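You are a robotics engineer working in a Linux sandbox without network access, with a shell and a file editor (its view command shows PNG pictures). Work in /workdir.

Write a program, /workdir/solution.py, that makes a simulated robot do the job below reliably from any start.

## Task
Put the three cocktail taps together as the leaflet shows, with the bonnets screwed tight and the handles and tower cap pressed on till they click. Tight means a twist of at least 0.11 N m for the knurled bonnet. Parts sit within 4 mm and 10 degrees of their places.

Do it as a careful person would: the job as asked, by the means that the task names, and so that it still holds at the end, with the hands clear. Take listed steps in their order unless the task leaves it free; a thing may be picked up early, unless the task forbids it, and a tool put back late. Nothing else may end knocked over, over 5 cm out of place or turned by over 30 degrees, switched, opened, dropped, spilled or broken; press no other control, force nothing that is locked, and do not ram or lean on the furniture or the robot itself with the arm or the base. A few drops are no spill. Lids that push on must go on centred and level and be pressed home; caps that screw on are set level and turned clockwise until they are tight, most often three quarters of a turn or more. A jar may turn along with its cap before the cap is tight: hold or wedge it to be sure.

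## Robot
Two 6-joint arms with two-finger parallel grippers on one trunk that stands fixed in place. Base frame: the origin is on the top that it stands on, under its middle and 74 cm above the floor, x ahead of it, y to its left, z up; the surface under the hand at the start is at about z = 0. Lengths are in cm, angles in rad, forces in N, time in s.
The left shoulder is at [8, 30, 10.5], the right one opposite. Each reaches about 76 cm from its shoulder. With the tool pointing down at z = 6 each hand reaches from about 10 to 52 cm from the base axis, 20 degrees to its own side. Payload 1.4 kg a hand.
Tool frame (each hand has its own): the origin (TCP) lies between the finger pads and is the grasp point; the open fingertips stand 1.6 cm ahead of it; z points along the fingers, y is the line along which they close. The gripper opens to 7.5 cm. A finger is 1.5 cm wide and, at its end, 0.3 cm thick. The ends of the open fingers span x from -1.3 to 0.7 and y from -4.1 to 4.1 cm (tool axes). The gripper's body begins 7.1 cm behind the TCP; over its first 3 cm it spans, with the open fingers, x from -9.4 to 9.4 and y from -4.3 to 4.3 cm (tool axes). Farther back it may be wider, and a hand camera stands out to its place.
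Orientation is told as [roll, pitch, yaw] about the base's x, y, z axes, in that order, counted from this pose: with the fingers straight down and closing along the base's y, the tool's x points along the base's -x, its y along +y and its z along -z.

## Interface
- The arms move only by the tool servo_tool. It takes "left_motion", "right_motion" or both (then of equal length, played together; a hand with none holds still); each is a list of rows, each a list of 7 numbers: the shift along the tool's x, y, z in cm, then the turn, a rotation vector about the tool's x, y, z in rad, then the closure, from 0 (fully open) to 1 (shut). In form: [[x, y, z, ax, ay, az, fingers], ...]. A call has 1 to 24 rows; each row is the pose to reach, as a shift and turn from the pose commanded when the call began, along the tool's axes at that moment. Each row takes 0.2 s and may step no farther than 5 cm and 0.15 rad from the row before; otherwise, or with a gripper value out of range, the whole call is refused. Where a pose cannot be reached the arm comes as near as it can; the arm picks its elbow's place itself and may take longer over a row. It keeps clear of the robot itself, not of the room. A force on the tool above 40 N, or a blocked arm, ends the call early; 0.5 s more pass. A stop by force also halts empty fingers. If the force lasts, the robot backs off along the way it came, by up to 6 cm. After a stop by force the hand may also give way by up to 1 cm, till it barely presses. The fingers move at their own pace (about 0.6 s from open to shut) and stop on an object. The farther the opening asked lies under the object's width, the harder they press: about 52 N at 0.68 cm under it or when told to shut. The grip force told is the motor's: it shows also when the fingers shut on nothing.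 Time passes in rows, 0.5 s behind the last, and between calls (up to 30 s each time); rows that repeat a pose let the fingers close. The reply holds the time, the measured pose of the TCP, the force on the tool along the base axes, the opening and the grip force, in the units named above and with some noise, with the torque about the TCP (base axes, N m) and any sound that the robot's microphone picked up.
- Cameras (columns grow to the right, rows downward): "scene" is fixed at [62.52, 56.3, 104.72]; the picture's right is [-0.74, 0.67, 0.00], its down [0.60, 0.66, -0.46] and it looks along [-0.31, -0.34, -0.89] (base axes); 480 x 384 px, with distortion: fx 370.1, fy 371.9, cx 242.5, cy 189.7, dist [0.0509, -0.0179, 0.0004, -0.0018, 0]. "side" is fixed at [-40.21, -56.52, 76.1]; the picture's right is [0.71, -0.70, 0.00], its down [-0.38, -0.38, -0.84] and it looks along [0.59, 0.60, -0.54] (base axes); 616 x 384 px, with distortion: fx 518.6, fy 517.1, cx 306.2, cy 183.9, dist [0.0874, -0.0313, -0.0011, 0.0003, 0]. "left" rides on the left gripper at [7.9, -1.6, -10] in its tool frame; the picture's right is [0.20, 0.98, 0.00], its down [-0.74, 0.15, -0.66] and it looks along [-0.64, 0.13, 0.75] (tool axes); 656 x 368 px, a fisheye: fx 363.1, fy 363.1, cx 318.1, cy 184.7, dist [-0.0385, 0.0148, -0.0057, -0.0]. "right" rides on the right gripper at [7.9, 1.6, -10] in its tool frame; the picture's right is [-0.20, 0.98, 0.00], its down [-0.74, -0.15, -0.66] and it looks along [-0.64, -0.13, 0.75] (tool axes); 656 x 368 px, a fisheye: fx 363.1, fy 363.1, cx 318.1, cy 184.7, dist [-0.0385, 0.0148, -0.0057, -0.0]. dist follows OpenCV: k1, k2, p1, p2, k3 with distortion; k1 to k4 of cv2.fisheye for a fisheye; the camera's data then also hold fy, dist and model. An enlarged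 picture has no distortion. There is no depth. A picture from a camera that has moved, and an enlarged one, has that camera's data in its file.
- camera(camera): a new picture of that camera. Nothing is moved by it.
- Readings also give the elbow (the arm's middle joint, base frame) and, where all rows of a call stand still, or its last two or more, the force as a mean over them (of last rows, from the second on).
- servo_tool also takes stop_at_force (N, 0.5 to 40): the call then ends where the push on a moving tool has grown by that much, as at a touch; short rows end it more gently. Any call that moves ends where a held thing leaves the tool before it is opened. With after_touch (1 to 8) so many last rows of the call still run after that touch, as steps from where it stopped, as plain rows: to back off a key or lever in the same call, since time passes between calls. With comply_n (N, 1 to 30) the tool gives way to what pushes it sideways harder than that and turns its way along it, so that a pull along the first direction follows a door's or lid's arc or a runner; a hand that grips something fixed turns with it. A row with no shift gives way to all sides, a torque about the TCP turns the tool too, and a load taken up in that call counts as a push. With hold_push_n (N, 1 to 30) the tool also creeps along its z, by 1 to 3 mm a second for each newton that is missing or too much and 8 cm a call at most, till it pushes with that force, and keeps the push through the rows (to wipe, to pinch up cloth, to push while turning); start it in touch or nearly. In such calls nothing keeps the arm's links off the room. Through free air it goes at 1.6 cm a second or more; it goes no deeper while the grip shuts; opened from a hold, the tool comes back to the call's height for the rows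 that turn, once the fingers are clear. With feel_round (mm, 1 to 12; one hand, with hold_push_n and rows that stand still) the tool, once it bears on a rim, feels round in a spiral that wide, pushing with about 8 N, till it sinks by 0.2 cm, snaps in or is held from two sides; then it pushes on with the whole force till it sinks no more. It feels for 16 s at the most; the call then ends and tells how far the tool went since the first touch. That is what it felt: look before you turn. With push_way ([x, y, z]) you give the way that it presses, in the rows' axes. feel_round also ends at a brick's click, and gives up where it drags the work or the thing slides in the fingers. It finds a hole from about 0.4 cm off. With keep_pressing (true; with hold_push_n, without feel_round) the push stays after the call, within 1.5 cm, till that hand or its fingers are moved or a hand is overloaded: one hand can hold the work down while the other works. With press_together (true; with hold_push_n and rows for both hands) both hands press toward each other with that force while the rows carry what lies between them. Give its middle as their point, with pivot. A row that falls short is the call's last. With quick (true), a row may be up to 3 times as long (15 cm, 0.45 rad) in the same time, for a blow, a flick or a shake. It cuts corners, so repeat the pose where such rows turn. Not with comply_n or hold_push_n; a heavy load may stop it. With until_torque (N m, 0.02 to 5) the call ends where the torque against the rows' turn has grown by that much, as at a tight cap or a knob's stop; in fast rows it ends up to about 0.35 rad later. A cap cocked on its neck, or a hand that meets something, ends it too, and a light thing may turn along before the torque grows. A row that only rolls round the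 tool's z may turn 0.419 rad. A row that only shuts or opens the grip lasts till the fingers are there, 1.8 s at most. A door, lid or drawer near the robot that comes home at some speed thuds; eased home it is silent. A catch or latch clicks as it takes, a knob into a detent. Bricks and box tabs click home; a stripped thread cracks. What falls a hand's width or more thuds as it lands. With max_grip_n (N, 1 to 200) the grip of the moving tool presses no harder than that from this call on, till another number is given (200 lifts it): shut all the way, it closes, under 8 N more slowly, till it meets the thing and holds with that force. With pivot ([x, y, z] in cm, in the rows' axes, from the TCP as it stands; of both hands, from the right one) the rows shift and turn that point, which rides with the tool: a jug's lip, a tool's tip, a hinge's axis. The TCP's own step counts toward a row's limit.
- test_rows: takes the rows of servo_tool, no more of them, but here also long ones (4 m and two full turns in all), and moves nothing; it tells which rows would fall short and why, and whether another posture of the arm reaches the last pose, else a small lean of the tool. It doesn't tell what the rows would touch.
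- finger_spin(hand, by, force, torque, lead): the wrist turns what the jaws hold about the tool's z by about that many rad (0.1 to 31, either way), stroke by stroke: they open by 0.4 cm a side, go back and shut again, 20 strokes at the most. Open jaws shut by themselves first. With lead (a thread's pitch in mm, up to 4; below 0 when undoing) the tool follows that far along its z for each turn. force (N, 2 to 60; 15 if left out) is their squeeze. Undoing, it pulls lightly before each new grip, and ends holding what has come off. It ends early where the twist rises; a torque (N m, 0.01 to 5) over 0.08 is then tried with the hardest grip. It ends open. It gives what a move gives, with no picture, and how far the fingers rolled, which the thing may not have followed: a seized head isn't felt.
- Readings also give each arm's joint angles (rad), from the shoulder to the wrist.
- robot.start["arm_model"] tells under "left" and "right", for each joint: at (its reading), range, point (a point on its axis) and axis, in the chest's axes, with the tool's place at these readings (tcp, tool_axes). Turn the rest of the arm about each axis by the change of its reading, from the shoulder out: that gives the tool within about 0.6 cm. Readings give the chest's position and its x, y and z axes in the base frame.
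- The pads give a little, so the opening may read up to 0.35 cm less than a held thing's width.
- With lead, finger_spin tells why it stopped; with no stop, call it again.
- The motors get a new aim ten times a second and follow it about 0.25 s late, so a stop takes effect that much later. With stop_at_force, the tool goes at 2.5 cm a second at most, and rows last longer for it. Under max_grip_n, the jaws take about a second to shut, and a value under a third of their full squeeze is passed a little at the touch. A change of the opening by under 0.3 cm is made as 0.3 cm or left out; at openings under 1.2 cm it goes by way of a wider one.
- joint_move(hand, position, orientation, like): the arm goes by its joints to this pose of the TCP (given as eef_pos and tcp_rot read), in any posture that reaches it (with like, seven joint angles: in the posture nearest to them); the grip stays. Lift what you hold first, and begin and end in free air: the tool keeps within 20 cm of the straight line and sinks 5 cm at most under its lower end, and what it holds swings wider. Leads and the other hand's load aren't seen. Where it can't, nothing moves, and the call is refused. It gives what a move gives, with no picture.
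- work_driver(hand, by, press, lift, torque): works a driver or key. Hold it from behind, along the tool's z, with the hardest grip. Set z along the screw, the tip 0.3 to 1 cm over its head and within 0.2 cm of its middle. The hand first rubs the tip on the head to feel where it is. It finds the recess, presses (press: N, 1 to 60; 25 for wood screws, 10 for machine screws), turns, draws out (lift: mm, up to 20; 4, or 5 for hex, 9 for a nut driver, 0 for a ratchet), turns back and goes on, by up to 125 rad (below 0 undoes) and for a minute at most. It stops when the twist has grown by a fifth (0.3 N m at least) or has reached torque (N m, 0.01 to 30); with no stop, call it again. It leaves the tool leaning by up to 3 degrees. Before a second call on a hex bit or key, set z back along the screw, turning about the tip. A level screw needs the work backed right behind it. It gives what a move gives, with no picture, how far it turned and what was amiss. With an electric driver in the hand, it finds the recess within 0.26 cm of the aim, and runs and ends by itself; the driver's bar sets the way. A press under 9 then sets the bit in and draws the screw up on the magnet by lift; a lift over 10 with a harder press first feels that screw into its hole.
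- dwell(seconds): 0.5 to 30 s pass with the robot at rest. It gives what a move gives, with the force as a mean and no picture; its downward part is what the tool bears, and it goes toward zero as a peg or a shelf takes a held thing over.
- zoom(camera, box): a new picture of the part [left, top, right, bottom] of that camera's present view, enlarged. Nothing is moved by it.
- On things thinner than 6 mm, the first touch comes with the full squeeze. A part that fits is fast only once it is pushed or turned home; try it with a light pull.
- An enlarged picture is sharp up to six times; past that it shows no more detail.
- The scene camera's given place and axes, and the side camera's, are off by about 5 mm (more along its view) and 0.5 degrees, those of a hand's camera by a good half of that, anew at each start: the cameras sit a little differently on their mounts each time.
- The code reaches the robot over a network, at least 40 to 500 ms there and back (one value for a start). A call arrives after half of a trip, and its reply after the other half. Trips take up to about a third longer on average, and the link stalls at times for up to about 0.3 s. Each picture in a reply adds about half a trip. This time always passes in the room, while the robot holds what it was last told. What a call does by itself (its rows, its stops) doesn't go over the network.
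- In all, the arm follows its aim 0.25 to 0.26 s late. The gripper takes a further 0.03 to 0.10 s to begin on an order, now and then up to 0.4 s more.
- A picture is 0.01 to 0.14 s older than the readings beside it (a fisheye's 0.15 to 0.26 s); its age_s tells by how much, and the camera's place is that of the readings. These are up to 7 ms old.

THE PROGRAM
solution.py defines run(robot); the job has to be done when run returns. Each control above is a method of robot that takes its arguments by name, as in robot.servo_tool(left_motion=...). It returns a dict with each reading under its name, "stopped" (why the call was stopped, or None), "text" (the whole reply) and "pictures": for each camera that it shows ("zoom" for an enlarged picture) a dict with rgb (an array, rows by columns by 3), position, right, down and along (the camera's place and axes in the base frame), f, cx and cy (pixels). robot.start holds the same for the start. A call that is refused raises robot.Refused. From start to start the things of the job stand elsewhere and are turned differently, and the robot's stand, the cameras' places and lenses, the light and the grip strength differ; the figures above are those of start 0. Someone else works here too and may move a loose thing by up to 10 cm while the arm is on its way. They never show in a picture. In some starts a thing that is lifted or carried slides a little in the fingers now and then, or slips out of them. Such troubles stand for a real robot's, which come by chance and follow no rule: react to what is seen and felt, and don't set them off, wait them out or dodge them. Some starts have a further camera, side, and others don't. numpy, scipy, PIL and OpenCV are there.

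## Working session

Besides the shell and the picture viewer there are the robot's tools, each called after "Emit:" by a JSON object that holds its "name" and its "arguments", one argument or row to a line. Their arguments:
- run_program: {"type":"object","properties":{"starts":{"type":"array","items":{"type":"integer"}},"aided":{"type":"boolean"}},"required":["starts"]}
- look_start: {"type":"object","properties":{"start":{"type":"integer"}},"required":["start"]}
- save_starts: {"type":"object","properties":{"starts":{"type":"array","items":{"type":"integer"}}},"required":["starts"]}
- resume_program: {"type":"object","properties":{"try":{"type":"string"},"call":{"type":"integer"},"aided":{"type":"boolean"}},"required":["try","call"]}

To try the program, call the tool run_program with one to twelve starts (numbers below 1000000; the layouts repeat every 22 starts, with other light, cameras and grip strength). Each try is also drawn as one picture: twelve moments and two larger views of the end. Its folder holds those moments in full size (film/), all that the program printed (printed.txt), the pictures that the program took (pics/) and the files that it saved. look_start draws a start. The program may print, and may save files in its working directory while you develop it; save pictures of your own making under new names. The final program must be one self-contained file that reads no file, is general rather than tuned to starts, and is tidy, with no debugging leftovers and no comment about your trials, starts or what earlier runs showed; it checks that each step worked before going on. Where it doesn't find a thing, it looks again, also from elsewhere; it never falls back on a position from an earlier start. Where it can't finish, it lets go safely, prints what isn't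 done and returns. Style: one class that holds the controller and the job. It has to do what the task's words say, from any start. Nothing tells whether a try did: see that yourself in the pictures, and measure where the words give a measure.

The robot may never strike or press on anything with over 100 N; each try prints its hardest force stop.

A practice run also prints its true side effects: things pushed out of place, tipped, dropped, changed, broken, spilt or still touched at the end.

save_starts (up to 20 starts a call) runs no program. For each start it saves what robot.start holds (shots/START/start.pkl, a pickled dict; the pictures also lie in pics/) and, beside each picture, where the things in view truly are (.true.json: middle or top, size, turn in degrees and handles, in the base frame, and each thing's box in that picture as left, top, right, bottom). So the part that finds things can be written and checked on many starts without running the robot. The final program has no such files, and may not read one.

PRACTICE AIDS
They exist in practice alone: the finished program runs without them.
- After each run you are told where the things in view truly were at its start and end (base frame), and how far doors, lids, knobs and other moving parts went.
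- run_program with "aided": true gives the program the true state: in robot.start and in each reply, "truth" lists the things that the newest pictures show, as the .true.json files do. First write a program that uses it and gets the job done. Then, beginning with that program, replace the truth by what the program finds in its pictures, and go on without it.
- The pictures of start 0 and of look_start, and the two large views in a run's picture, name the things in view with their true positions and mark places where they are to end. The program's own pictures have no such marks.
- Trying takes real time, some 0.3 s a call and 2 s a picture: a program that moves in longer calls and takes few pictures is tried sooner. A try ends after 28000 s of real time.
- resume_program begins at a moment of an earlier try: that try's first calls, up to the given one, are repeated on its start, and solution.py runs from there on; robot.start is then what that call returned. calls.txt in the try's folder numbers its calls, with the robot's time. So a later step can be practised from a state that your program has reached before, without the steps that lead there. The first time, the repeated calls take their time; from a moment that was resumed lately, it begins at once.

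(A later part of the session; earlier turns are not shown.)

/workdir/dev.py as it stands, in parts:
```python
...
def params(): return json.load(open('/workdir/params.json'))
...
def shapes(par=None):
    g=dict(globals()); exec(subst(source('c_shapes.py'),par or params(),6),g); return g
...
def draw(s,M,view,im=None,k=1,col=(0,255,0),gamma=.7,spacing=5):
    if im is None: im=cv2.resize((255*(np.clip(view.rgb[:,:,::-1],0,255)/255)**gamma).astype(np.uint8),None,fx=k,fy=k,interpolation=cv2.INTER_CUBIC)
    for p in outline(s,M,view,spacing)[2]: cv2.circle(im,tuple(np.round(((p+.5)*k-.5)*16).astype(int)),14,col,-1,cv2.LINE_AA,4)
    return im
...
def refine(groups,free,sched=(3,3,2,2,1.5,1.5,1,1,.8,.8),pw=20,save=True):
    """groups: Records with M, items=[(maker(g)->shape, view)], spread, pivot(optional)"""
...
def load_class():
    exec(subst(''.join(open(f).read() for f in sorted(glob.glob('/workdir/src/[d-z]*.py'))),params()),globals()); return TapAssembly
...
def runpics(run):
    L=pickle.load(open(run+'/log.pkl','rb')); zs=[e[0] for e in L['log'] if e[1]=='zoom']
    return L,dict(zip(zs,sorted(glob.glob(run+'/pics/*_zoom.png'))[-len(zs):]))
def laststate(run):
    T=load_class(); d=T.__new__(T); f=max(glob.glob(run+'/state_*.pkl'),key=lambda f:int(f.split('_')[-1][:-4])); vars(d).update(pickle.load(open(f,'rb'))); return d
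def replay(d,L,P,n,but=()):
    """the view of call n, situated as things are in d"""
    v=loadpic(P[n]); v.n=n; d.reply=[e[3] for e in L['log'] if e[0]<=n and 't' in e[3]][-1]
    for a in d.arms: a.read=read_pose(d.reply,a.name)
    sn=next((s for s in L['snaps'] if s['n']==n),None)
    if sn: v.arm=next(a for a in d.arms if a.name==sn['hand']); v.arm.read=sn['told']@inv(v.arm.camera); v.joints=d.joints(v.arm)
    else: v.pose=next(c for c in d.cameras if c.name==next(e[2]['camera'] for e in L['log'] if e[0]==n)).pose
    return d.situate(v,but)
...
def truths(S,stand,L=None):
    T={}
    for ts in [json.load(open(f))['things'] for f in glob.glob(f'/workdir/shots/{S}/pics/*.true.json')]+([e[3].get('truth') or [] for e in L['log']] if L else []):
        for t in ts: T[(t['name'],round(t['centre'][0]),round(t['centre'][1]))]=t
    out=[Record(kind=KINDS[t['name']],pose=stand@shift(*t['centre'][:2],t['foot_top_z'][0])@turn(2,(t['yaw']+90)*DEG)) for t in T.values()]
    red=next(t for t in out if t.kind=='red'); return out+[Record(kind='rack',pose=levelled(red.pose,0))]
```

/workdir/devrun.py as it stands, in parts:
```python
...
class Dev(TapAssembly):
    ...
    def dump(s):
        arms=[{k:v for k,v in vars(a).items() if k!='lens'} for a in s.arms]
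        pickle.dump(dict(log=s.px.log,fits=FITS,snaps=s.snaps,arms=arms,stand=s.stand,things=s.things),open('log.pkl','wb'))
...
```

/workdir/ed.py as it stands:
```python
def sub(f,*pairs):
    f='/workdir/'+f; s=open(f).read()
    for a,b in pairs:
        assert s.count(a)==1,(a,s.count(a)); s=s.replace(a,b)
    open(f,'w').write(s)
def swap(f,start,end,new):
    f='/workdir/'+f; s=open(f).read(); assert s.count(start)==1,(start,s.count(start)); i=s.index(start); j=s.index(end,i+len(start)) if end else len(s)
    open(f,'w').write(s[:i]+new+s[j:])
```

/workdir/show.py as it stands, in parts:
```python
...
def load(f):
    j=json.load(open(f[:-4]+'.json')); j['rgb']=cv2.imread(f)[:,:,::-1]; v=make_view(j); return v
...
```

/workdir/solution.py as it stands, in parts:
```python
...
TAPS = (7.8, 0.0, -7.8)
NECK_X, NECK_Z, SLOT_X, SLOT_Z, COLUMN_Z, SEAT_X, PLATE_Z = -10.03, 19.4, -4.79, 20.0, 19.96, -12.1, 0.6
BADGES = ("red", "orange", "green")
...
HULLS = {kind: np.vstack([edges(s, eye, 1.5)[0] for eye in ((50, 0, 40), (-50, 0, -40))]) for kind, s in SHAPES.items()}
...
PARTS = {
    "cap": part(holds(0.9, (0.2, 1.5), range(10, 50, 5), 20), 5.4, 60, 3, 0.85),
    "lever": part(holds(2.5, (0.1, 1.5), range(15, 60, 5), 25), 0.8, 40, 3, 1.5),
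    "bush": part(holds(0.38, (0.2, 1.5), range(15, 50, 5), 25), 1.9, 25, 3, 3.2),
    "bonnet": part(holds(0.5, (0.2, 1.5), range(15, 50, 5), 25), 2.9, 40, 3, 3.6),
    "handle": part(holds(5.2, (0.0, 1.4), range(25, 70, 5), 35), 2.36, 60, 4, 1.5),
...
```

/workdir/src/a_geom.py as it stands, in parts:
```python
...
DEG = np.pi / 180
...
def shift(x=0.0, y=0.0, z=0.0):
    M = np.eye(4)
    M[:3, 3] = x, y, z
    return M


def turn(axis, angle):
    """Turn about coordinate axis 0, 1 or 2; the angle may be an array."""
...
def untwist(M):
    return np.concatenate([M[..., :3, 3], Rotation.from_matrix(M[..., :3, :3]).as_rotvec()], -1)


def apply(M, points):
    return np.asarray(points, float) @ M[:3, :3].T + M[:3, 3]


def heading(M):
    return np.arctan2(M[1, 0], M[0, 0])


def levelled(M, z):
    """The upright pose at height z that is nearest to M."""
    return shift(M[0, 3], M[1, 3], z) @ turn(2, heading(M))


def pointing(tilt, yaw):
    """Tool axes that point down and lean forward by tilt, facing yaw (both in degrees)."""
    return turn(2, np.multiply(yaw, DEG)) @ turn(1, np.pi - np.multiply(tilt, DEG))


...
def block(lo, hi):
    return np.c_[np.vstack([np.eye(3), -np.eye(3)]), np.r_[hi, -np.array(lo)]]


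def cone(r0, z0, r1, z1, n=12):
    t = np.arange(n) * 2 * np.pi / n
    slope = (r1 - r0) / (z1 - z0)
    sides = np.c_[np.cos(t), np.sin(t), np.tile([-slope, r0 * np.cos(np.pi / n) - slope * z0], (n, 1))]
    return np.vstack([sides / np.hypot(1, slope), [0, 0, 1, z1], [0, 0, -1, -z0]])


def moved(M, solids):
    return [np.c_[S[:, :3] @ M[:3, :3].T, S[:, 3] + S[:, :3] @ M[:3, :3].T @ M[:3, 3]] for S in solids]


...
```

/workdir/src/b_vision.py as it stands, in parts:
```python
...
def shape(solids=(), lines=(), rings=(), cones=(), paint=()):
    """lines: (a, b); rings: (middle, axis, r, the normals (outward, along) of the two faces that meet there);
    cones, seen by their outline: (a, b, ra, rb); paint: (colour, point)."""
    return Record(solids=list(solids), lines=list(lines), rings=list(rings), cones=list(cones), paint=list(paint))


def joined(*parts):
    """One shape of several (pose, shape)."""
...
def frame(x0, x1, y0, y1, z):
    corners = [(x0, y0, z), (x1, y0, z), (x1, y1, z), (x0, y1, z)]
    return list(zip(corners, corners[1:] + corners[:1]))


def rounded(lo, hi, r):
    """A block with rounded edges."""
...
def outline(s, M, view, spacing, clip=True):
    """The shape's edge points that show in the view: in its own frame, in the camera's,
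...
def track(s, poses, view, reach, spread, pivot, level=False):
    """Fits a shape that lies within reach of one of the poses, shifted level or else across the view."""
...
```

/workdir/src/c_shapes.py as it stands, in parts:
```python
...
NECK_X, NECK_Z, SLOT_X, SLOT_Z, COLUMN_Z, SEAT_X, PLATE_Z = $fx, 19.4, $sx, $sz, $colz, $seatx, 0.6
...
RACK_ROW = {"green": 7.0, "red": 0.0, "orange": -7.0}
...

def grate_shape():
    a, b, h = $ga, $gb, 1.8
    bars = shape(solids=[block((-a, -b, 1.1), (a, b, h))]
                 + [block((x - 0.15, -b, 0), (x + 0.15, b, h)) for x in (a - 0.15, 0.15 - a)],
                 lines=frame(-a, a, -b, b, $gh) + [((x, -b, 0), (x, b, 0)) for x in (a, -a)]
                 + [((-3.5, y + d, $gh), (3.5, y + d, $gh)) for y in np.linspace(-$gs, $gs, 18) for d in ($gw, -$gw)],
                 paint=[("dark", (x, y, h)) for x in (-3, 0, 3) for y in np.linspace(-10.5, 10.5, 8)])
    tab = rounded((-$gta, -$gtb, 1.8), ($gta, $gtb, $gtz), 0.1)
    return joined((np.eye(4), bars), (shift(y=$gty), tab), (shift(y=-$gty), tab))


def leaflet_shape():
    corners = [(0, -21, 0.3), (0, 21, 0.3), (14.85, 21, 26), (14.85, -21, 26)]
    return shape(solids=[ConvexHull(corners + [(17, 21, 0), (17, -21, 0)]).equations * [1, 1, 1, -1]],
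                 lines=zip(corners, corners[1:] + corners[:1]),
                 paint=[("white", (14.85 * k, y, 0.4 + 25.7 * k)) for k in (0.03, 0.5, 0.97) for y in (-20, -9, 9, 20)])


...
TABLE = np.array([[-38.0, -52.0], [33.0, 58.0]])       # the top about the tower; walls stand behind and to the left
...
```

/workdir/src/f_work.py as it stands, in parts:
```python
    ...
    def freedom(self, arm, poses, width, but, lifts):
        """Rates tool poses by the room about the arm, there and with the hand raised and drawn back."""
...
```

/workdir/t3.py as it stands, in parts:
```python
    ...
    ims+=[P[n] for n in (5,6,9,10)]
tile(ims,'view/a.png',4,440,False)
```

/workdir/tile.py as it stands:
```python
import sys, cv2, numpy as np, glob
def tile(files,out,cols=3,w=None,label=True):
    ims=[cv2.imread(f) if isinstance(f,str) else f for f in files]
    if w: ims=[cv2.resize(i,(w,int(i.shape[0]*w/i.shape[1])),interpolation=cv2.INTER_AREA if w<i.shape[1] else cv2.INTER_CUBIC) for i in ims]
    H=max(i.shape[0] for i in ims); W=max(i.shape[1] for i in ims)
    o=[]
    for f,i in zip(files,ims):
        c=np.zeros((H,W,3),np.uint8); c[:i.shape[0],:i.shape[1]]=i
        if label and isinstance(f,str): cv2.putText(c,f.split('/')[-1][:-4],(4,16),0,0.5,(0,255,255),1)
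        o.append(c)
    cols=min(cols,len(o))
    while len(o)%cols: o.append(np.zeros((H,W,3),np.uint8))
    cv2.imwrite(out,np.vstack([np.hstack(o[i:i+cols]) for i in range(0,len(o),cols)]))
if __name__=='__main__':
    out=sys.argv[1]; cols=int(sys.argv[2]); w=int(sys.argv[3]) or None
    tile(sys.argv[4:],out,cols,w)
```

```bash
cd /workdir && cat > sp.py <<'E'
import json,sys
p=json.load(open('/workdir/params.json')); p.update({k:float(v) for k,v in (a.split('=') for a in sys.argv[1:])}); json.dump(p,open('/workdir/params.json','w'))
E
python3 sp.py gs=10.58 gw=.31 gtb=.5 gty=11.0; python3 - <<'E'
from dev import *
g0=shapes()
for kind,free in (('grate',['gs','gw','gtb','gty','gta']),('tray',['trayc','trayd','trayz'])):
    G=[]
    for S in (0,1,2,3):
        run=f'runs/020_start{S}'; L,P=runpics(run); d=laststate(run); T=truths(S,d.stand,L); t=next(t for t in T if t.kind==kind)
        for n in sorted(P)[-6:]:
            v=replay(d,L,P,n); s=g0['SHAPES'][kind]
            if len(outline(s,t.pose,v,5)[0])<.6*len(outline(s,t.pose,v,5,False)[0]) or len(outline(s,t.pose,v,5)[0])<100: continue
            r=track(s,[t.pose@turn(2,a*DEG) for a in (-2,0,2)],v,2.5,[1,1,.5,.02,.02,.05],np.eye(4),True); print(S,n,round(r.match,2),untwist(inv(t.pose)@r.pose))
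            if r.match>.6: G.append(Record(M=r.pose,items=[(lambda g,kind=kind:g['SHAPES'][kind],v)],spread=[1,1,1,.03,.03,.05]))
    refine(G,free,sched=(2,2,1.5,1.5,1,1,.8,.8))
E
```

```text
0 37 0.78 [ 0.669  0.564 -0.356  0.003  0.007  0.01 ]
0 39 0.77 [ 0.901  0.39  -0.313 -0.004 -0.     0.003]
0 43 0.78 [ 0.981  0.665 -0.31   0.001  0.026 -0.004]
0 45 0.78 [ 1.147  0.289 -0.469 -0.008  0.018 -0.008]
0 48 0.74 [ 0.544  0.419 -0.455  0.002  0.002  0.001]
1 37 0.83 [-0.495  0.097 -0.403  0.008 -0.002  0.001]
1 41 0.75 [-0.094  0.238 -0.249  0.006  0.031  0.009]
1 43 0.76 [ 0.082  0.07  -0.348  0.002  0.023 -0.004]
1 46 0.81 [-0.52   0.161 -0.365  0.008  0.011  0.007]
2 40 0.76 [-0.012  0.074 -0.528  0.019  0.019 -0.002]
2 42 0.79 [-0.009  0.196 -0.445  0.014  0.006 -0.003]
2 49 0.78 [-0.095 -0.234 -0.5   -0.001  0.01  -0.013]
2 52 0.75 [-0.249  0.31  -0.22   0.008  0.009  0.001]
3 40 0.79 [-1.049 -0.077 -0.245 -0.001 -0.018  0.005]
3 44 0.82 [-0.517  0.009 -0.374  0.004  0.024 -0.009]
3 46 0.79 [-0.6   -0.205 -0.37  -0.003  0.017 -0.005]
3 48 0.78 [-1.249  0.255 -0.418  0.01   0.004  0.005]
{'gs': 10.572, 'gw': 0.275, 'gtb': 0.546, 'gty': 11.0, 'gta': 1.185}
[0.79 0.78 0.79 0.78 0.78 0.83 0.77 0.77 0.82 0.76 0.77 0.76 0.79 0.8  0.82 0.78 0.8 ]
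0 37 0.82 [ 0.725  0.735 -0.226  0.    -0.032 -0.009]
0 41 0.77 [ 0.763  0.747 -0.055 -0.004 -0.042 -0.007]
0 43 0.8 [ 0.718  0.863 -0.212 -0.003  0.002 -0.012]
1 35 0.82 [-0.572 -0.148  0.083 -0.015  0.009  0.004]
1 37 0.83 [-0.54  -0.004 -0.042 -0.01   0.001  0.009]
1 39 0.78 [-0.501  0.13  -0.052  0.    -0.011  0.003]
1 41 0.83 [-0.298  0.168 -0.082  0.005  0.007  0.001]
2 40 0.84 [-0.317 -0.056 -0.476  0.024  0.017 -0.006]
2 44 0.83 [-0.374 -0.086 -0.253  0.008 -0.015 -0.01 ]
2 47 0.83 [ 0.067 -0.19  -0.235 -0.015  0.009 -0.016]
3 38 0.79 [-0.842 -0.557  0.265 -0.018 -0.061  0.008]
3 42 0.76 [-1.142 -0.5   -0.075 -0.002 -0.015  0.006]
3 44 0.83 [-0.917 -0.359 -0.07   0.011  0.007  0.009]
{'trayc': 4.249, 'trayd': 11.784, 'trayz': 0.139}
[0.81 0.77 0.77 0.81 0.82 0.76 0.82 0.84 0.82 0.81 0.8  0.77 0.81]
```

```bash
cd /workdir && python3 sp.py gtb=.5 gty=11.0 gta=1.2 && python3 - <<'E'
from dev import *
g0=shapes()
for kind,free in (('grate',['gh','gtz','gw']),):
    G=[]
    for S in (0,1,2,3):
        run=f'runs/020_start{S}'; L,P=runpics(run); d=laststate(run); T=truths(S,d.stand,L); t=next(t for t in T if t.kind==kind)
        for n in sorted(P)[-6:]:
            v=replay(d,L,P,n); s=g0['SHAPES'][kind]
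            if len(outline(s,t.pose,v,5)[0])<.6*len(outline(s,t.pose,v,5,False)[0]) or len(outline(s,t.pose,v,5)[0])<100: continue
            r=track(s,[t.pose@turn(2,a*DEG) for a in (-2,0,2)],v,2.5,[1,1,.5,.02,.02,.05],np.eye(4),True)
            if r.match>.6: G.append(Record(M=r.pose,items=[(lambda g,kind=kind:g['SHAPES'][kind],v)],spread=[1,1,1,.03,.03,.05],S=S,n=n))
    g=refine(G,free,sched=(4,4,3,3,2,2,1.5,1.5,1,1,.8,.8)); print([round(x.M[2,3],2) for x in G])
    ims=[]
    for x in G:
        if (x.S,x.n) in ((0,45),(2,49)):
            v=x.items[0][1]; im=draw(g['SHAPES'][kind],x.M,v,k=1.2,gamma=.5,spacing=7); ims.append(im[100:600])
    tile(ims,'view/a.png',2)
E
```

```text
{'gh': 1.479, 'gtz': 3.319, 'gw': 0.205}
[0.75 0.68 0.77 0.76 0.73 0.81 0.81 0.78 0.77 0.82 0.81 0.69 0.8  0.73 0.8  0.8  0.81 0.78 0.72]
[np.float64(-0.22), np.float64(0.27), np.float64(-0.43), np.float64(-0.36), np.float64(-0.6), np.float64(-0.37), np.float64(-0.38), np.float64(-1.02), np.float64(-0.25), np.float64(-0.42), np.float64(-0.46), np.float64(-0.86), np.float64(-0.4), np.float64(-0.31), np.float64(-0.64), np.float64(-0.22), np.float64(-0.19), np.float64(-0.21), np.float64(-0.28)]
```

View /workdir/view/a.png

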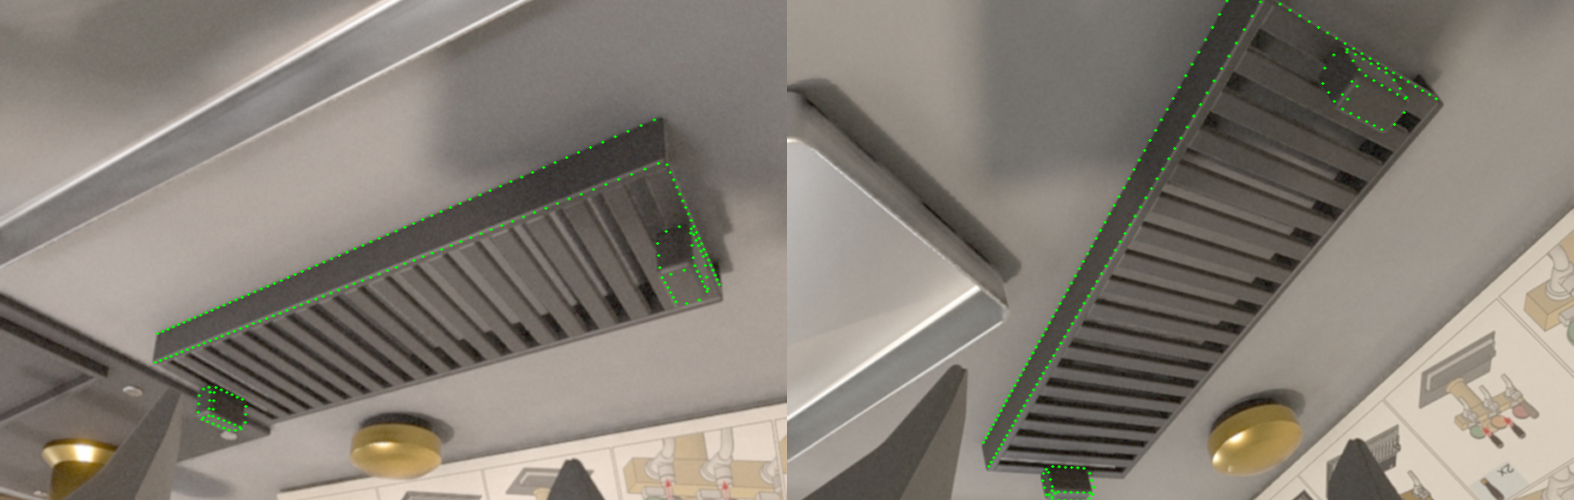

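```bash
cd /workdir && python3 - <<'E'
from ed import *
swap('src/c_shapes.py',"def grate_shape():","def leaflet_shape","""def grate_shape():
    a, b, h = $ga, $gb, $gh
    bars = shape(solids=[block((-a, -b, 0.8), (a, b, h))]
                 + [block((x - 0.2, -b, 0), (x + 0.2, b, h)) for x in (a - 0.2, 0.2 - a)],
                 lines=frame(-a, a, -b, b, h) + [((x, -b, 0), (x, b, 0)) for x in (a, -a)]
                 + [((-3.5, y + d, h), (3.5, y + d, h)) for y in np.linspace(-$gs, $gs, 18) for d in ($gw, -$gw)],
                 paint=[("dark", (x, y, h)) for x in (-3, 0, 3) for y in np.linspace(-10.5, 10.5, 8)])
    tab = rounded((-$gta, -$gtb, h), ($gta, $gtb, $gtz), 0.1)
    return joined((np.eye(4), bars), (shift(y=$gty), tab), (shift(y=-$gty), tab))


""")
E
python3 sp.py gh=1.55 gtz=3.2 gw=.3 && python3 - <<'E'
from dev import *
g0=shapes()
for kind,free in (('grate',['gh','gtz','gw','gs','gtb','gta']),):
    G=[]
    for S in (0,1,2,3):
        run=f'runs/020_start{S}'; L,P=runpics(run); d=laststate(run); T=truths(S,d.stand,L); t=next(t for t in T if t.kind==kind)
        for n in sorted(P)[-6:]:
            v=replay(d,L,P,n); s=g0['SHAPES'][kind]
            if len(outline(s,t.pose,v,5)[0])<.6*len(outline(s,t.pose,v,5,False)[0]) or len(outline(s,t.pose,v,5)[0])<100: continue
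            r=track(s,[t.pose@turn(2,a*DEG) for a in (-2,0,2)],v,2.5,[1,1,.5,.02,.02,.05],np.eye(4),True)
            if r.match>.6: G.append(Record(M=r.pose,items=[(lambda g,kind=kind:g['SHAPES'][kind],v)],spread=[1,1,1,.03,.03,.05],S=S,n=n))
    g=refine(G,free,sched=(3,3,2,2,1.5,1.5,1,1,.8,.8)); print(np.array([round(x.M[2,3],2) for x in G]))
E
```

```text
{'gh': 1.472, 'gtz': 3.091, 'gw': 0.275, 'gs': 10.566, 'gtb': 0.529, 'gta': 1.16}
[0.79 0.79 0.81 0.8  0.78 0.71 0.83 0.79 0.8  0.83 0.78 0.8  0.8  0.8  0.82 0.8  0.84 0.81 0.81]
[ 0.01  0.02  0.08  0.01 -0.13  0.04 -0.06  0.07  0.08 -0.06 -0.12 -0.1  -0.    0.1   0.    0.08  0.1   0.14 -0.02]
```

```bash
cd /workdir && python3 sp.py gh=1.5 gtz=3.17 gw=.28 gs=10.57 gtb=.52 gta=1.18 && cat > study.py <<'E'
from dev import *
TW=pickle.load(open('towers.pkl','rb'))
def world(S):
    T=load_class(); d=T(Record(start=pickle.load(open(f'shots/{S}/start.pkl','rb')))); d.stand=inv(levelled(TW[S],0))
    th=[t for t in truths(S,d.stand) if t.kind in('tray','grate','cap','bush','bonnet','rack')]; R=th[-1].pose
    for c,y in RACK_ROW.items():
        th+=[Record(kind=c,pose=R@shift(0,y,1.4)),Record(kind='lever',pose=R@shift(-5.2,y,.5)),Record(kind='handle',pose=R@shift(5.2,y,1.4))]
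    d.things=[Record(kind='tower',pose=np.eye(4))]+th+[Record(kind='leaflet',pose=shift(14,29,0))]
    d.room=[np.array([[-1.0,0,0,-TABLE[1][0]]]),np.array([[0,-1.0,0,-TABLE[1][1]]])]+moved(d.stand,[cone(4.5,0,4.5,12),cone(3,0,3,120)]+[s for y in (30,-30) for s in moved(shift(6,y),[cone(5.5,0,5.5,14.5)])])
    return d
def H(spot,point,tilt,yaw): return shift(*spot)@pointing(tilt,yaw)@shift(-point[0],0,-point[1])
def rate(d,arm,t,at,hold,turns,width,lifts):
    poses=at@turn(2,np.arange(turns)*2*np.pi/turns)@hold; return d.freedom(arm,poses,width,[t],lifts).max()
E
python3 - <<'E'
from study import *
for S in range(20):
    d=world(S); row=[]
    for kind,z,up,opts in (('tray',.6,.7,[('end',(0,11.95,.55),(0,1,0),(0,180)),('long',(-4.45,0,.55),(-1,0,0),(90,-90))]),('grate',.75,2.1,[('tabY',(0,11,1.8),(0,1,0),(0,180)),('tabX',(0,11,1.8),(0,1,0),(90,-90))])):
        t=next(t for t in d.things if t.kind==kind); goal=shift(SEAT_X,0,z)
        for name,spot,out,yaws in opts:
            best=(-99,)
            for arm in d.arms:
                for yaw in yaws:
                    for tilt in range(-40,41,10):
                        h=H(spot,(0,1.5),tilt,yaw); w=4.4 if name=='tabX' else 2.6
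                        a=rate(d,arm,t,t.pose,h,2,w,[(0,0),(3,3),(3,0)])
                        if a<=0: continue
                        for off in (0,1,1.5,2,2.5,3,3.5,4):
                            b=rate(d,arm,t,goal,shift(*np.multiply(out,off))@h,2,w,[(0,0),(up+.6,0)])
                            if b>0: best=max(best,(round(min(a,b)-off/2-abs(tilt-10)/50,1),arm.name[0],yaw,tilt,off,round(a,1),round(b,1)))
            row.append(name+':'+' '.join(map(str,best[1:])).ljust(22))
        t.pose=goal
    print(S,*row)
E
```

```text
0 end:l 180 0 4 3.3 3.0      long:l -90 -30 3.5 3.3 3.3  tabY:l 0 40 4 3.4 2.3       tabX:                      
1 end:l 0 -10 4 3.5 3.1      long:l -90 20 3.5 3.4 2.5   tabY:l 0 30 4 3.5 2.1       tabX:                      
2 end:r 0 0 4 3.0 3.0        long:l -90 10 4 3.4 3.0     tabY:r 180 30 4 3.4 2.1     tabX:                      
3 end:l 180 0 4 3.3 3.0      long:l -90 10 4 3.4 2.7     tabY:l 0 30 4 3.5 2.1       tabX:l 90 -30 2.5 2.6 2.4  
4 end:l 0 -10 4 3.5 3.1      long:l -90 10 4 3.4 2.7     tabY:l 0 30 4 3.5 2.1       tabX:l -90 40 3.5 3.3 3.3  
5 end:l 0 -10 4 3.5 3.1      long:l -90 -30 3.5 3.3 3.3  tabY:l 0 30 4 3.5 2.1       tabX:                      
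6 end:l 180 0 4 3.3 3.0      long:l -90 20 3.5 3.4 2.5   tabY:l 0 30 4 3.4 2.1       tabX:                      
7 end:l 0 -10 4 3.5 3.1      long:l -90 -30 3 3.2 3.0    tabY:l 0 30 4 3.5 2.1       tabX:                      
8 end:l 0 -10 4 3.5 3.1      long:l -90 20 3.5 3.4 2.5   tabY:l 0 30 4 3.4 2.1       tabX:l -90 30 3.5 1.5 1.6  
9 end:                       long:                       tabY:                       tabX:                      
10 end:r 0 10 1.5 1.6 1.3     long:l -90 10 4 3.4 3.0     tabY:r 180 30 4 3.4 2.1     tabX:r -90 40 2 1.5 2.2    
11 end:l 0 -10 4 3.5 3.1      long:l -90 10 4 3.4 2.8     tabY:l 0 30 4 3.5 2.1       tabX:                      
12 end:l 180 0 4 3.3 3.0      long:l -90 20 3.5 3.4 2.5   tabY:l 0 30 4 3.5 2.1       tabX:                      
13 end:l 0 40 3.5 3.3 2.9     long:l -90 10 4 3.4 3.0     tabY:l 180 40 4 3.4 2.2     tabX:                      
14 end:l 180 0 4 3.2 3.0      long:l -90 10 4 3.4 2.8     tabY:l 0 30 4 3.5 2.1       tabX:l -90 30 4 2.2 2.1    
15 end:l 180 0 4 3.3 3.0      long:l -90 -30 3.5 3.4 3.3  tabY:l 0 40 4 3.4 2.3       tabX:                      
16 end:                       long:                       tabY:                       tabX:                      
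17 end:l 0 -30 2 3.3 2.4      long:l -90 10 4 3.3 3.0     tabY:l 180 40 4 2.2 2.2     tabX:l 90 -20 4 2.5 1.5    
18 end:l 0 -10 4 3.5 3.1      long:l -90 -10 4 3.4 3.0    tabY:l 0 40 4 3.5 2.3       tabX:                      
19 end:l 180 0 4 3.3 3.0      long:l -90 -10 4 3.5 3.0    tabY:l 0 40 4 3.4 2.3       tabX:                      
```

```bash
cd /workdir && python3 - <<'E'
from study import *
ims=[]
for S in (9,16):
    d=world(S); im=np.full((760,760,3),255,np.uint8); px=lambda p:(int(380-6.5*(p[1]+0)),int(700-6.5*p[0]))
    B=inv(d.stand)
    for t in d.things:
        pts=apply(B@t.pose,HULLS[t.kind])
        for p in pts: cv2.circle(im,px(p),1,(0,0,0),-1)
        if t.kind in('tray','grate','cap','rack'): print(S,t.kind,'tower',t.pose[:2,3],round(heading(t.pose)/DEG),'base',(B@t.pose)[:2,3],'nearest',[round(norm(pts[:,:2]-(6,y),axis=1).min(),1) for y in (30,-30)])
    for y in (30,-30):
        for r,c in ((4,(0,0,255)),(52,(0,160,0)),(64,(255,0,0)),(72,(200,0,200))): cv2.circle(im,px((6,y)),int(6.5*r),c,1)
    ims.append(im)
tile(ims,'view/a.png',2)
E
```

```text
9 tray tower [-21.882  29.362] 2 base [79. 12.] nearest [np.float64(62.8), np.float64(72.2)]
9 grate tower [-7.08  28.807] 17 base [78.4 -2.8] nearest [np.float64(68.9), np.float64(65.7)]
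9 cap tower [ 7.244 21.051] -4 base [ 70.6 -17.1] nearest [np.float64(77.3), np.float64(63.2)]
9 rack tower [  8.886 -25.344] -16 base [ 24.2 -18.6] nearest [np.float64(40.2), np.float64(9.6)]
16 tray tower [-22.262  27.931] 26 base [78.7 13.3] nearest [np.float64(63.4), np.float64(72.4)]
16 grate tower [-3.561 28.257] -16 base [79.1 -5.4] nearest [np.float64(69.3), np.float64(65.9)]
16 cap tower [ 8.3  18.31] 3 base [ 69.2 -17.3] nearest [np.float64(76.2), np.float64(61.8)]
16 rack tower [  1.425 -26.063] -1 base [ 24.8 -10.6] nearest [np.float64(34.2), np.float64(15.0)]
```

View /workdir/view/a.png

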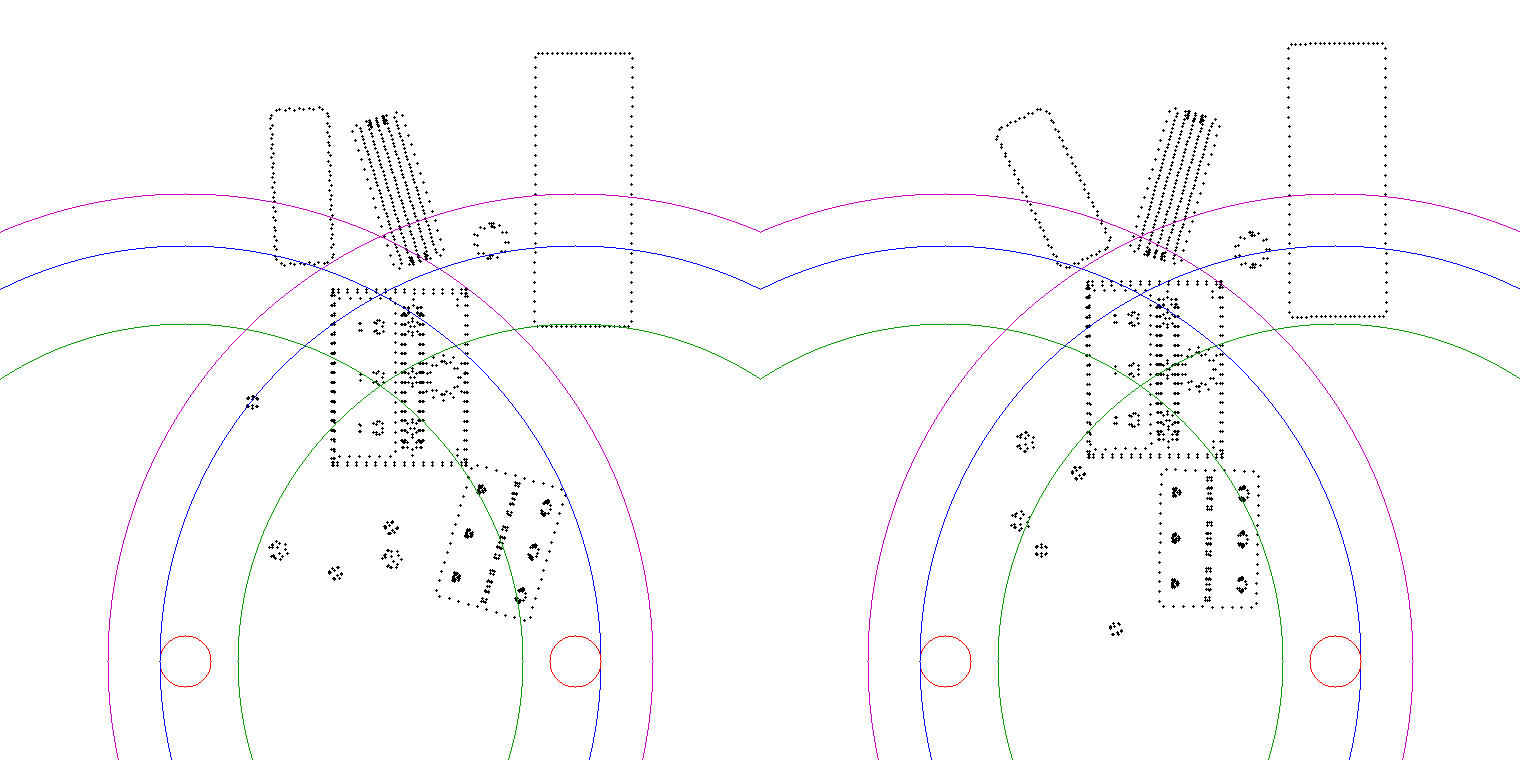

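```bash
cd /workdir && cat > study2.py <<'E'
from study import *
SEAT={'lever':17.8,'bush':19.4,'bonnet':18.6,'handle':20.9}
for k,v in dict(lever=1.6,bush=3.0,bonnet=3.8,handle=1.5,cap=.95).items(): PARTS[k].depth=v
def options(kind):
    if kind in BADGES: return [('F%d'%t,H((0,0,3.8),(0,1.5),t,y),2.6) for t in range(15,65,5) for y in (90,-90)]+[('R%d'%t,H((0,0,4.0),(-.1,1.0),t,y),6.3) for t in range(15,65,5) for y in (0,180)]
    return [('%d'%round(np.arccos(-h[2,2])/DEG),h,PARTS[kind].opening) for c,h in PARTS[kind].holds]
def plan(d,t,goal):
    p=PARTS[t.kind]; best=(-9,'NONE'); takes={}; puts={}
    for arm in d.arms:
        for name,h,w in options(t.kind):
            a=rate(d,arm,t,t.pose,h,p.turns,w,[(0,0),(3,3),(p.rise,0)]); b=rate(d,arm,t,goal,h,p.turns,w,[(0,0),(p.depth+1.5,0),(1,3)])
            if min(a,b)>0: best=max(best,(round(min(a,b),1),arm.name[0]+name))
            takes[arm.name[0]]=max(takes.get(arm.name[0],-9),round(float(a),1)); puts[arm.name[0]]=max(puts.get(arm.name[0],-9),round(float(b),1))
    return best,takes,puts
if __name__=='__main__':
  for S in range(20):
    d=world(S); row=[]
    for t in d.things:
        if t.kind in('tray','grate'): t.pose=shift(SEAT_X,0,.7)
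    steps=[('cap',shift(0,0,19))]+[(c,shift(SLOT_X,y,18.7)) for c,y in (('green',-7.8),('red',7.8),('orange',0))]
    steps+=[(k,shift(NECK_X,7.8,SEAT[k])) for k in SEAT]+[(k,shift(NECK_X,y,SEAT[k])) for k in SEAT for y in (0,-7.8)]
    for kind,goal in steps:
        c=[(plan(d,t,goal),t) for t in d.things if t.kind==kind and t.pose[2,3]<10]
        if not c: row.append('?'); continue
        (best,takes,puts),t=max(c,key=lambda x:x[0][0]); t.pose=goal
        row.append(kind[:3]+':'+(f'{best[1]}({best[0]})' if best[0]>0 else f'NONE[t{takes["l"]},{takes["r"]} p{puts["l"]},{puts["r"]}]'))
    print(S,*row,flush=True)
E
time python3 study2.py
```

```text
0 cap:l40(3.5) gre:rR55(3.4) red:lR60(1.6) ora:rR60(3.3) lev:r50(3.5) bus:l35(3.4) bon:l40(3.5) han:r65(3.4) lev:r50(3.5) lev:r50(3.5) bus:r40(3.2) bus:l35(3.4) bon:l40(2.9) ? han:r55(3.5) han:r55(3.5)
1 cap:l35(3.5) gre:rR55(3.4) red:lR55(3.3) ora:rR60(3.3) lev:l45(3.5) bus:l30(3.5) bon:l25(3.5) han:r65(3.4) lev:r40(3.5) lev:r35(3.5) bus:r40(3.2) bus:l30(3.5) bon:l40(2.9) ? han:r55(3.5) han:r55(3.5)
2 cap:l40(3.4) gre:rR45(3.5) red:rR55(3.4) ora:rR55(3.4) lev:r50(3.5) bus:r30(3.5) bon:r40(3.4) han:r55(3.5) lev:r45(3.5) lev:r45(3.5) bus:r35(3.1) bus:r25(3.0) bon:r40(3.3) ? han:r55(3.5) han:r55(3.5)
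3 cap:l40(3.5) gre:rR55(3.4) red:NONE[t1.5,3.5 p3.5,-0.7] ora:rR60(2.3) lev:l50(3.5) bus:l30(3.5) bon:l35(3.5) han:r65(3.4) lev:r50(3.4) lev:r30(3.5) bus:r40(3.2) bus:r30(3.4) bon:r40(3.5) ? han:r55(3.5) han:r55(3.5)
4 cap:l40(3.5) gre:rR50(3.4) red:lR60(2.2) ora:rF45(3.3) lev:l45(3.5) bus:l35(3.4) bon:l40(3.5) han:r65(3.4) lev:r40(3.5) lev:r35(3.5) bus:r40(3.2) bus:r30(3.4) bon:r40(3.3) ? han:r55(3.5) han:r55(3.5)
5 cap:l40(3.5) gre:rR55(3.4) red:lR60(1.4) ora:rR60(3.3) lev:l45(3.5) bus:l30(3.5) bon:l40(3.5) han:r65(3.4) lev:r50(3.5) lev:r40(3.5) bus:r40(3.2) bus:l35(3.4) bon:r40(3.3) ? han:r55(3.5) han:r55(3.5)
6 cap:l40(3.5) gre:rR50(3.4) red:lR55(3.3) ora:rF45(3.3) lev:l45(3.5) bus:l25(3.5) bon:l25(3.5) han:r65(3.4) lev:r40(3.5) lev:r35(3.5) bus:r40(3.2) bus:r30(3.4) bon:l40(2.9) ? han:r55(3.5) han:r55(3.5)
7 cap:l40(3.5) gre:rR55(3.4) red:NONE[t2.8,3.5 p3.5,-0.7] ora:rR60(3.3) lev:l50(3.5) bus:l35(3.4) bon:l40(3.5) han:r60(3.4) lev:r40(3.5) lev:r35(3.5) bus:r40(3.2) bus:l35(3.3) bon:r40(3.3) ? han:r55(3.5) han:r55(3.5)
8 cap:l40(3.5) gre:rR55(3.4) red:NONE[t1.8,3.5 p3.5,-0.7] ora:rR60(3.2) lev:r50(3.5) bus:l25(3.5) bon:l35(3.5) han:r65(3.4) lev:r40(3.5) lev:r35(3.5) bus:r40(3.2) bus:l35(3.4) bon:r40(3.4) ? han:r55(3.5) han:r55(3.5)
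9 cap:r45(3.1) gre:lR55(2.1) red:NONE[t3.4,3.4 p-9,-0.7] ora:NONE[t3.4,2.7 p1.7,3.4] lev:l55(2.6) bus:NONE[t3.5,2.8 p-9,-9] bon:NONE[t3.5,3.5 p-9,-9] han:l65(3.4) lev:l45(3.5) lev:l40(3.5) bus:l45(2.6) bus:l35(3.4) bon:l45(2.7) ? han:l55(3.5) han:l55(3.5)
10 cap:l40(3.4) gre:rR45(3.5) red:rR50(3.4) ora:rR50(3.4) lev:r45(3.5) bus:r30(3.5) bon:r40(3.4) han:r55(3.5) lev:r40(3.5) lev:r40(3.5) bus:r40(3.1) bus:r30(3.4) bon:r30(2.6) ? han:r55(3.5) han:r55(3.5)
11 cap:l40(3.5) gre:rR55(3.4) red:lR55(3.3) ora:rR55(3.3) lev:l45(3.5) bus:l35(3.4) bon:l35(3.5) han:r55(3.5) lev:r40(3.5) lev:r25(3.5) bus:r40(3.1) bus:l40(3.1) bon:r40(3.3) ? han:r55(3.5) han:r50(3.5)
12 cap:l40(3.5) gre:rR45(3.4) red:lR50(3.1) ora:rR60(3.3) lev:r50(3.5) bus:l30(3.5) bon:l25(3.5) han:r65(3.5) lev:r50(3.5) lev:r50(3.5) bus:r40(3.2) bus:r30(3.4) bon:l40(2.9) ? han:r55(3.5) han:r55(3.5)
13 cap:l40(3.5) gre:rR55(3.4) red:rR60(3.3) ora:rR55(3.4) lev:r50(3.5) bus:l30(3.5) bon:l40(3.4) han:r55(3.5) lev:r45(3.5) lev:r45(3.5) bus:r40(3.2) bus:r30(3.4) bon:NONE[t-1.1,-0.4 p2.9,3.5] ? han:r55(3.5) han:r55(3.5)
14 cap:l40(3.5) gre:lR40(3.3) red:lR55(3.4) ora:rR55(3.3) lev:r50(3.5) bus:l35(3.4) bon:l35(3.5) han:r55(3.5) lev:r40(3.5) lev:r35(3.5) bus:r40(3.2) bus:l40(3.1) bon:r40(3.4) ? han:r55(3.5) han:r55(3.5)
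15 cap:l40(3.5) gre:rR55(3.4) red:lR50(3.4) ora:rR60(3.2) lev:r50(3.5) bus:l30(3.5) bon:l40(3.5) han:r60(3.5) lev:r50(3.5) lev:r45(3.5) bus:r40(3.2) bus:l30(3.5) bon:r40(3.3) ? han:r55(3.5) han:r55(3.5)
16 cap:r45(3.1) gre:lR55(3.4) red:NONE[t3.5,3.4 p-9,-0.7] ora:NONE[t3.5,3.4 p1.7,2.9] lev:l55(2.6) bus:NONE[t3.5,3.5 p-9,-9] bon:NONE[t3.5,3.5 p-9,-9] han:l65(2.7) lev:l45(3.5) lev:l50(3.4) bus:l45(2.6) bus:l35(3.3) bon:l45(2.7) ? han:l55(3.5) han:l55(3.5)
17 cap:l40(3.5) gre:rR55(3.4) red:rR55(2.9) ora:rR55(3.4) lev:r50(3.5) bus:l30(3.5) bon:r40(3.4) han:r55(3.5) lev:r50(3.5) lev:r45(3.5) bus:r35(3.1) bus:NONE[t-9,-3.7 p3.5,3.5] bon:r40(3.2) ? han:r55(3.5) han:r55(3.5)
18 cap:l40(3.5) gre:rR55(3.4) red:NONE[t2.8,3.5 p3.5,-0.7] ora:rR60(3.3) lev:l50(3.5) bus:l30(3.5) bon:l40(3.4) han:l35(3.5) lev:r50(3.4) lev:r35(3.5) bus:r40(3.2) bus:l35(3.4) bon:r40(3.2) ? han:r55(3.5) han:r55(3.5)
19 cap:l40(3.5) gre:rR55(3.4) red:lR55(3.4) ora:lR60(3.1) lev:l45(3.5) bus:l30(3.5) bon:l35(3.5) han:r65(3.4) lev:r50(3.5) lev:r40(3.5) bus:r40(3.2) bus:r30(3.4) bon:r40(3.4) ? han:r55(3.5) han:r55(3.5)
real	1m8.250s
user	1m22.730s
sys	0m0.100s
```

```bash
cd /workdir && python3 - <<'E'
from study2 import *
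for S in range(20):
    d=world(S)
    for t in d.things:
        if t.kind in('bush','bonnet','cap'):
            p=PARTS[t.kind]; z={'bush':.38,'bonnet':.5,'cap':.9}[t.kind]; R={}
            for arm in d.arms:
                R[arm.name[0]]=[tl for tl in range(-30,56,5) if rate(d,arm,t,t.pose,H((0,0,z),(.2,1.5),tl,0),36,p.opening,[(0,0),(3,3),(p.rise,0)])>1.5]
            if not any(x>=25 for r in R.values() for x in r): print(S,t.kind,(inv(d.stand)@t.pose)[:2,3],t.pose[:2,3],R)
for S in (0,2,13,9):
    d=world(S); t=Record(kind='bush')
    for y in TAPS:
        print(S,y,{arm.name[0]:[tl for tl in range(0,80,5) if rate(d,arm,t,shift(NECK_X,y,19.4),H((0,0,.38),(.2,1.5),tl,0),36,4.1,[(0,0),(4.5,0),(1,3)])>1.5] for arm in d.arms})
    for y in TAPS:
        print('  slot',y,{arm.name[0]+n:[tl for tl in range(0,95,5) if max(rate(d,arm,t,shift(SLOT_X,y,18.7),H((0,0,z),pt,tl,yw),1,w,[(0,0),(2.8,0),(1,3)]) for yw in yaws)>1.5] for arm in d.arms for n,z,pt,w,yaws in (('F',3.8,(0,1.5),2.6,(90,-90)),('R',4,(-.1,1),6.3,(0,180)))})
E
```

```text
13 bonnet [ 16.4 -30.7] [-22.571 -30.735] {'l': [], 'r': [-30, -25, -20, -15, -10, -5, 0, 5]}
17 bush [ 14.2 -32.3] [-25.203 -32.636] {'l': [], 'r': [-20, -15, -10, -5]}
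0 7.8 {'l': [25, 30, 35, 40, 45, 50, 55, 60, 65, 70, 75], 'r': [45, 50, 55, 60, 65, 70, 75]}
0 0.0 {'l': [25, 30, 35, 40, 45, 50, 55, 60, 65, 70, 75], 'r': [35, 40, 45, 50, 55, 60, 65, 70, 75]}
0 -7.8 {'l': [25, 30, 35, 40, 45, 50, 55, 60, 65, 70, 75], 'r': [30, 35, 40, 45, 50, 55, 60, 65, 70, 75]}
  slot 7.8 {'lF': [], 'lR': [30, 35, 40, 45, 50, 55, 60, 65, 70, 75, 80, 85, 90], 'rF': [], 'rR': [80, 85, 90]}
  slot 0.0 {'lF': [60, 65, 70, 75], 'lR': [30, 35, 40, 45, 50, 55, 60, 65, 70, 75, 80, 85, 90], 'rF': [50, 55, 60, 65, 70, 75, 80, 85], 'rR': [60, 65, 70, 75, 80, 85, 90]}
  slot -7.8 {'lF': [40, 45, 50, 55], 'lR': [40, 45, 50, 55, 60, 65, 70, 75, 80, 85, 90], 'rF': [40, 45, 50, 55, 60, 65, 70, 75, 80, 85, 90], 'rR': [45, 50, 55, 60, 65, 70, 75, 80, 85, 90]}
2 7.8 {'l': [30, 35, 40, 45, 50, 55, 60, 65, 70, 75], 'r': [25, 30, 35, 40, 45, 50, 55, 60, 65, 70, 75]}
2 0.0 {'l': [35, 40, 45, 50, 55, 60, 65, 70, 75], 'r': [25, 30, 35, 40, 45, 50, 55, 60, 65, 70, 75]}
2 -7.8 {'l': [45, 50, 55, 60, 65, 70, 75], 'r': [25, 30, 35, 40, 45, 50, 55, 60, 65, 70, 75]}
  slot 7.8 {'lF': [40, 45, 50, 55, 60, 65, 70, 75, 80, 85, 90], 'lR': [45, 50, 55, 60, 65, 70, 75, 80, 85, 90], 'rF': [40, 45, 50, 55], 'rR': [40, 45, 50, 55, 60, 65, 70, 75, 80, 85, 90]}
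  slot 0.0 {'lF': [45, 50, 55, 60, 65, 70, 75, 80, 85], 'lR': [55, 60, 65, 70, 75, 80, 85, 90], 'rF': [50, 55, 60, 65, 70, 75, 80], 'rR': [35, 40, 45, 50, 55, 60, 65, 70, 75, 80, 85, 90]}
  slot -7.8 {'lF': [55], 'lR': [75, 80, 85, 90], 'rF': [], 'rR': [30, 35, 40, 45, 50, 55, 60, 65, 70, 75, 80, 85, 90]}
13 7.8 {'l': [25, 30, 35, 40, 45, 50, 55, 60, 65, 70, 75], 'r': [30, 35, 40, 45, 50, 55, 60, 65, 70, 75]}
13 0.0 {'l': [25, 30, 35, 40, 45, 50, 55, 60, 65, 70, 75], 'r': [25, 30, 35, 40, 45, 50, 55, 60, 65, 70, 75]}
13 -7.8 {'l': [30, 35, 40, 45, 50, 55, 60, 65, 70, 75], 'r': [25, 30, 35, 40, 45, 50, 55, 60, 65, 70, 75]}
  slot 7.8 {'lF': [45, 50, 55, 60, 65, 70, 75, 80, 85], 'lR': [35, 40, 45, 50, 55, 60, 65, 70, 75, 80, 85, 90], 'rF': [45, 50, 55], 'rR': [55, 60, 65, 70, 75, 80, 85, 90]}
  slot 0.0 {'lF': [40, 45, 50, 55, 60, 65, 70, 75, 80], 'lR': [40, 45, 50, 55, 60, 65, 70, 75, 80, 85, 90], 'rF': [40, 45, 50, 55, 60, 65, 70, 75, 80], 'rR': [40, 45, 50, 55, 60, 65, 70, 75, 80, 85, 90]}
  slot -7.8 {'lF': [45, 50, 55], 'lR': [55, 60, 65, 70, 75, 80, 85, 90], 'rF': [45, 50, 55, 60, 65, 70, 75, 80, 85], 'rR': [35, 40, 45, 50, 55, 60, 65, 70, 75, 80, 85, 90]}
9 7.8 {'l': [55, 60, 65, 70, 75], 'r': [55, 75]}
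9 0.0 {'l': [45, 50, 55, 60, 65, 70, 75], 'r': [45, 50, 55, 60, 65, 70, 75]}
9 -7.8 {'l': [35, 40, 45, 50, 55, 60, 65, 70, 75], 'r': [35, 40, 45, 50, 55, 60, 65, 70, 75]}
  slot 7.8 {'lF': [], 'lR': [85, 90], 'rF': [55], 'rR': [85, 90]}
  slot 0.0 {'lF': [60, 65, 70, 75, 80, 85], 'lR': [70, 75, 80, 85, 90], 'rF': [45, 50, 55, 60, 65, 70, 75, 80, 85], 'rR': [70, 75, 80, 85, 90]}
  slot -7.8 {'lF': [50, 55, 60, 65, 70, 75, 80, 85, 90], 'lR': [55, 60, 65, 70, 75, 80, 85, 90], 'rF': [40, 45, 50, 55, 60, 65, 70, 75, 80, 85, 90], 'rR': [50, 55, 60, 65, 70, 75, 80, 85, 90]}
```

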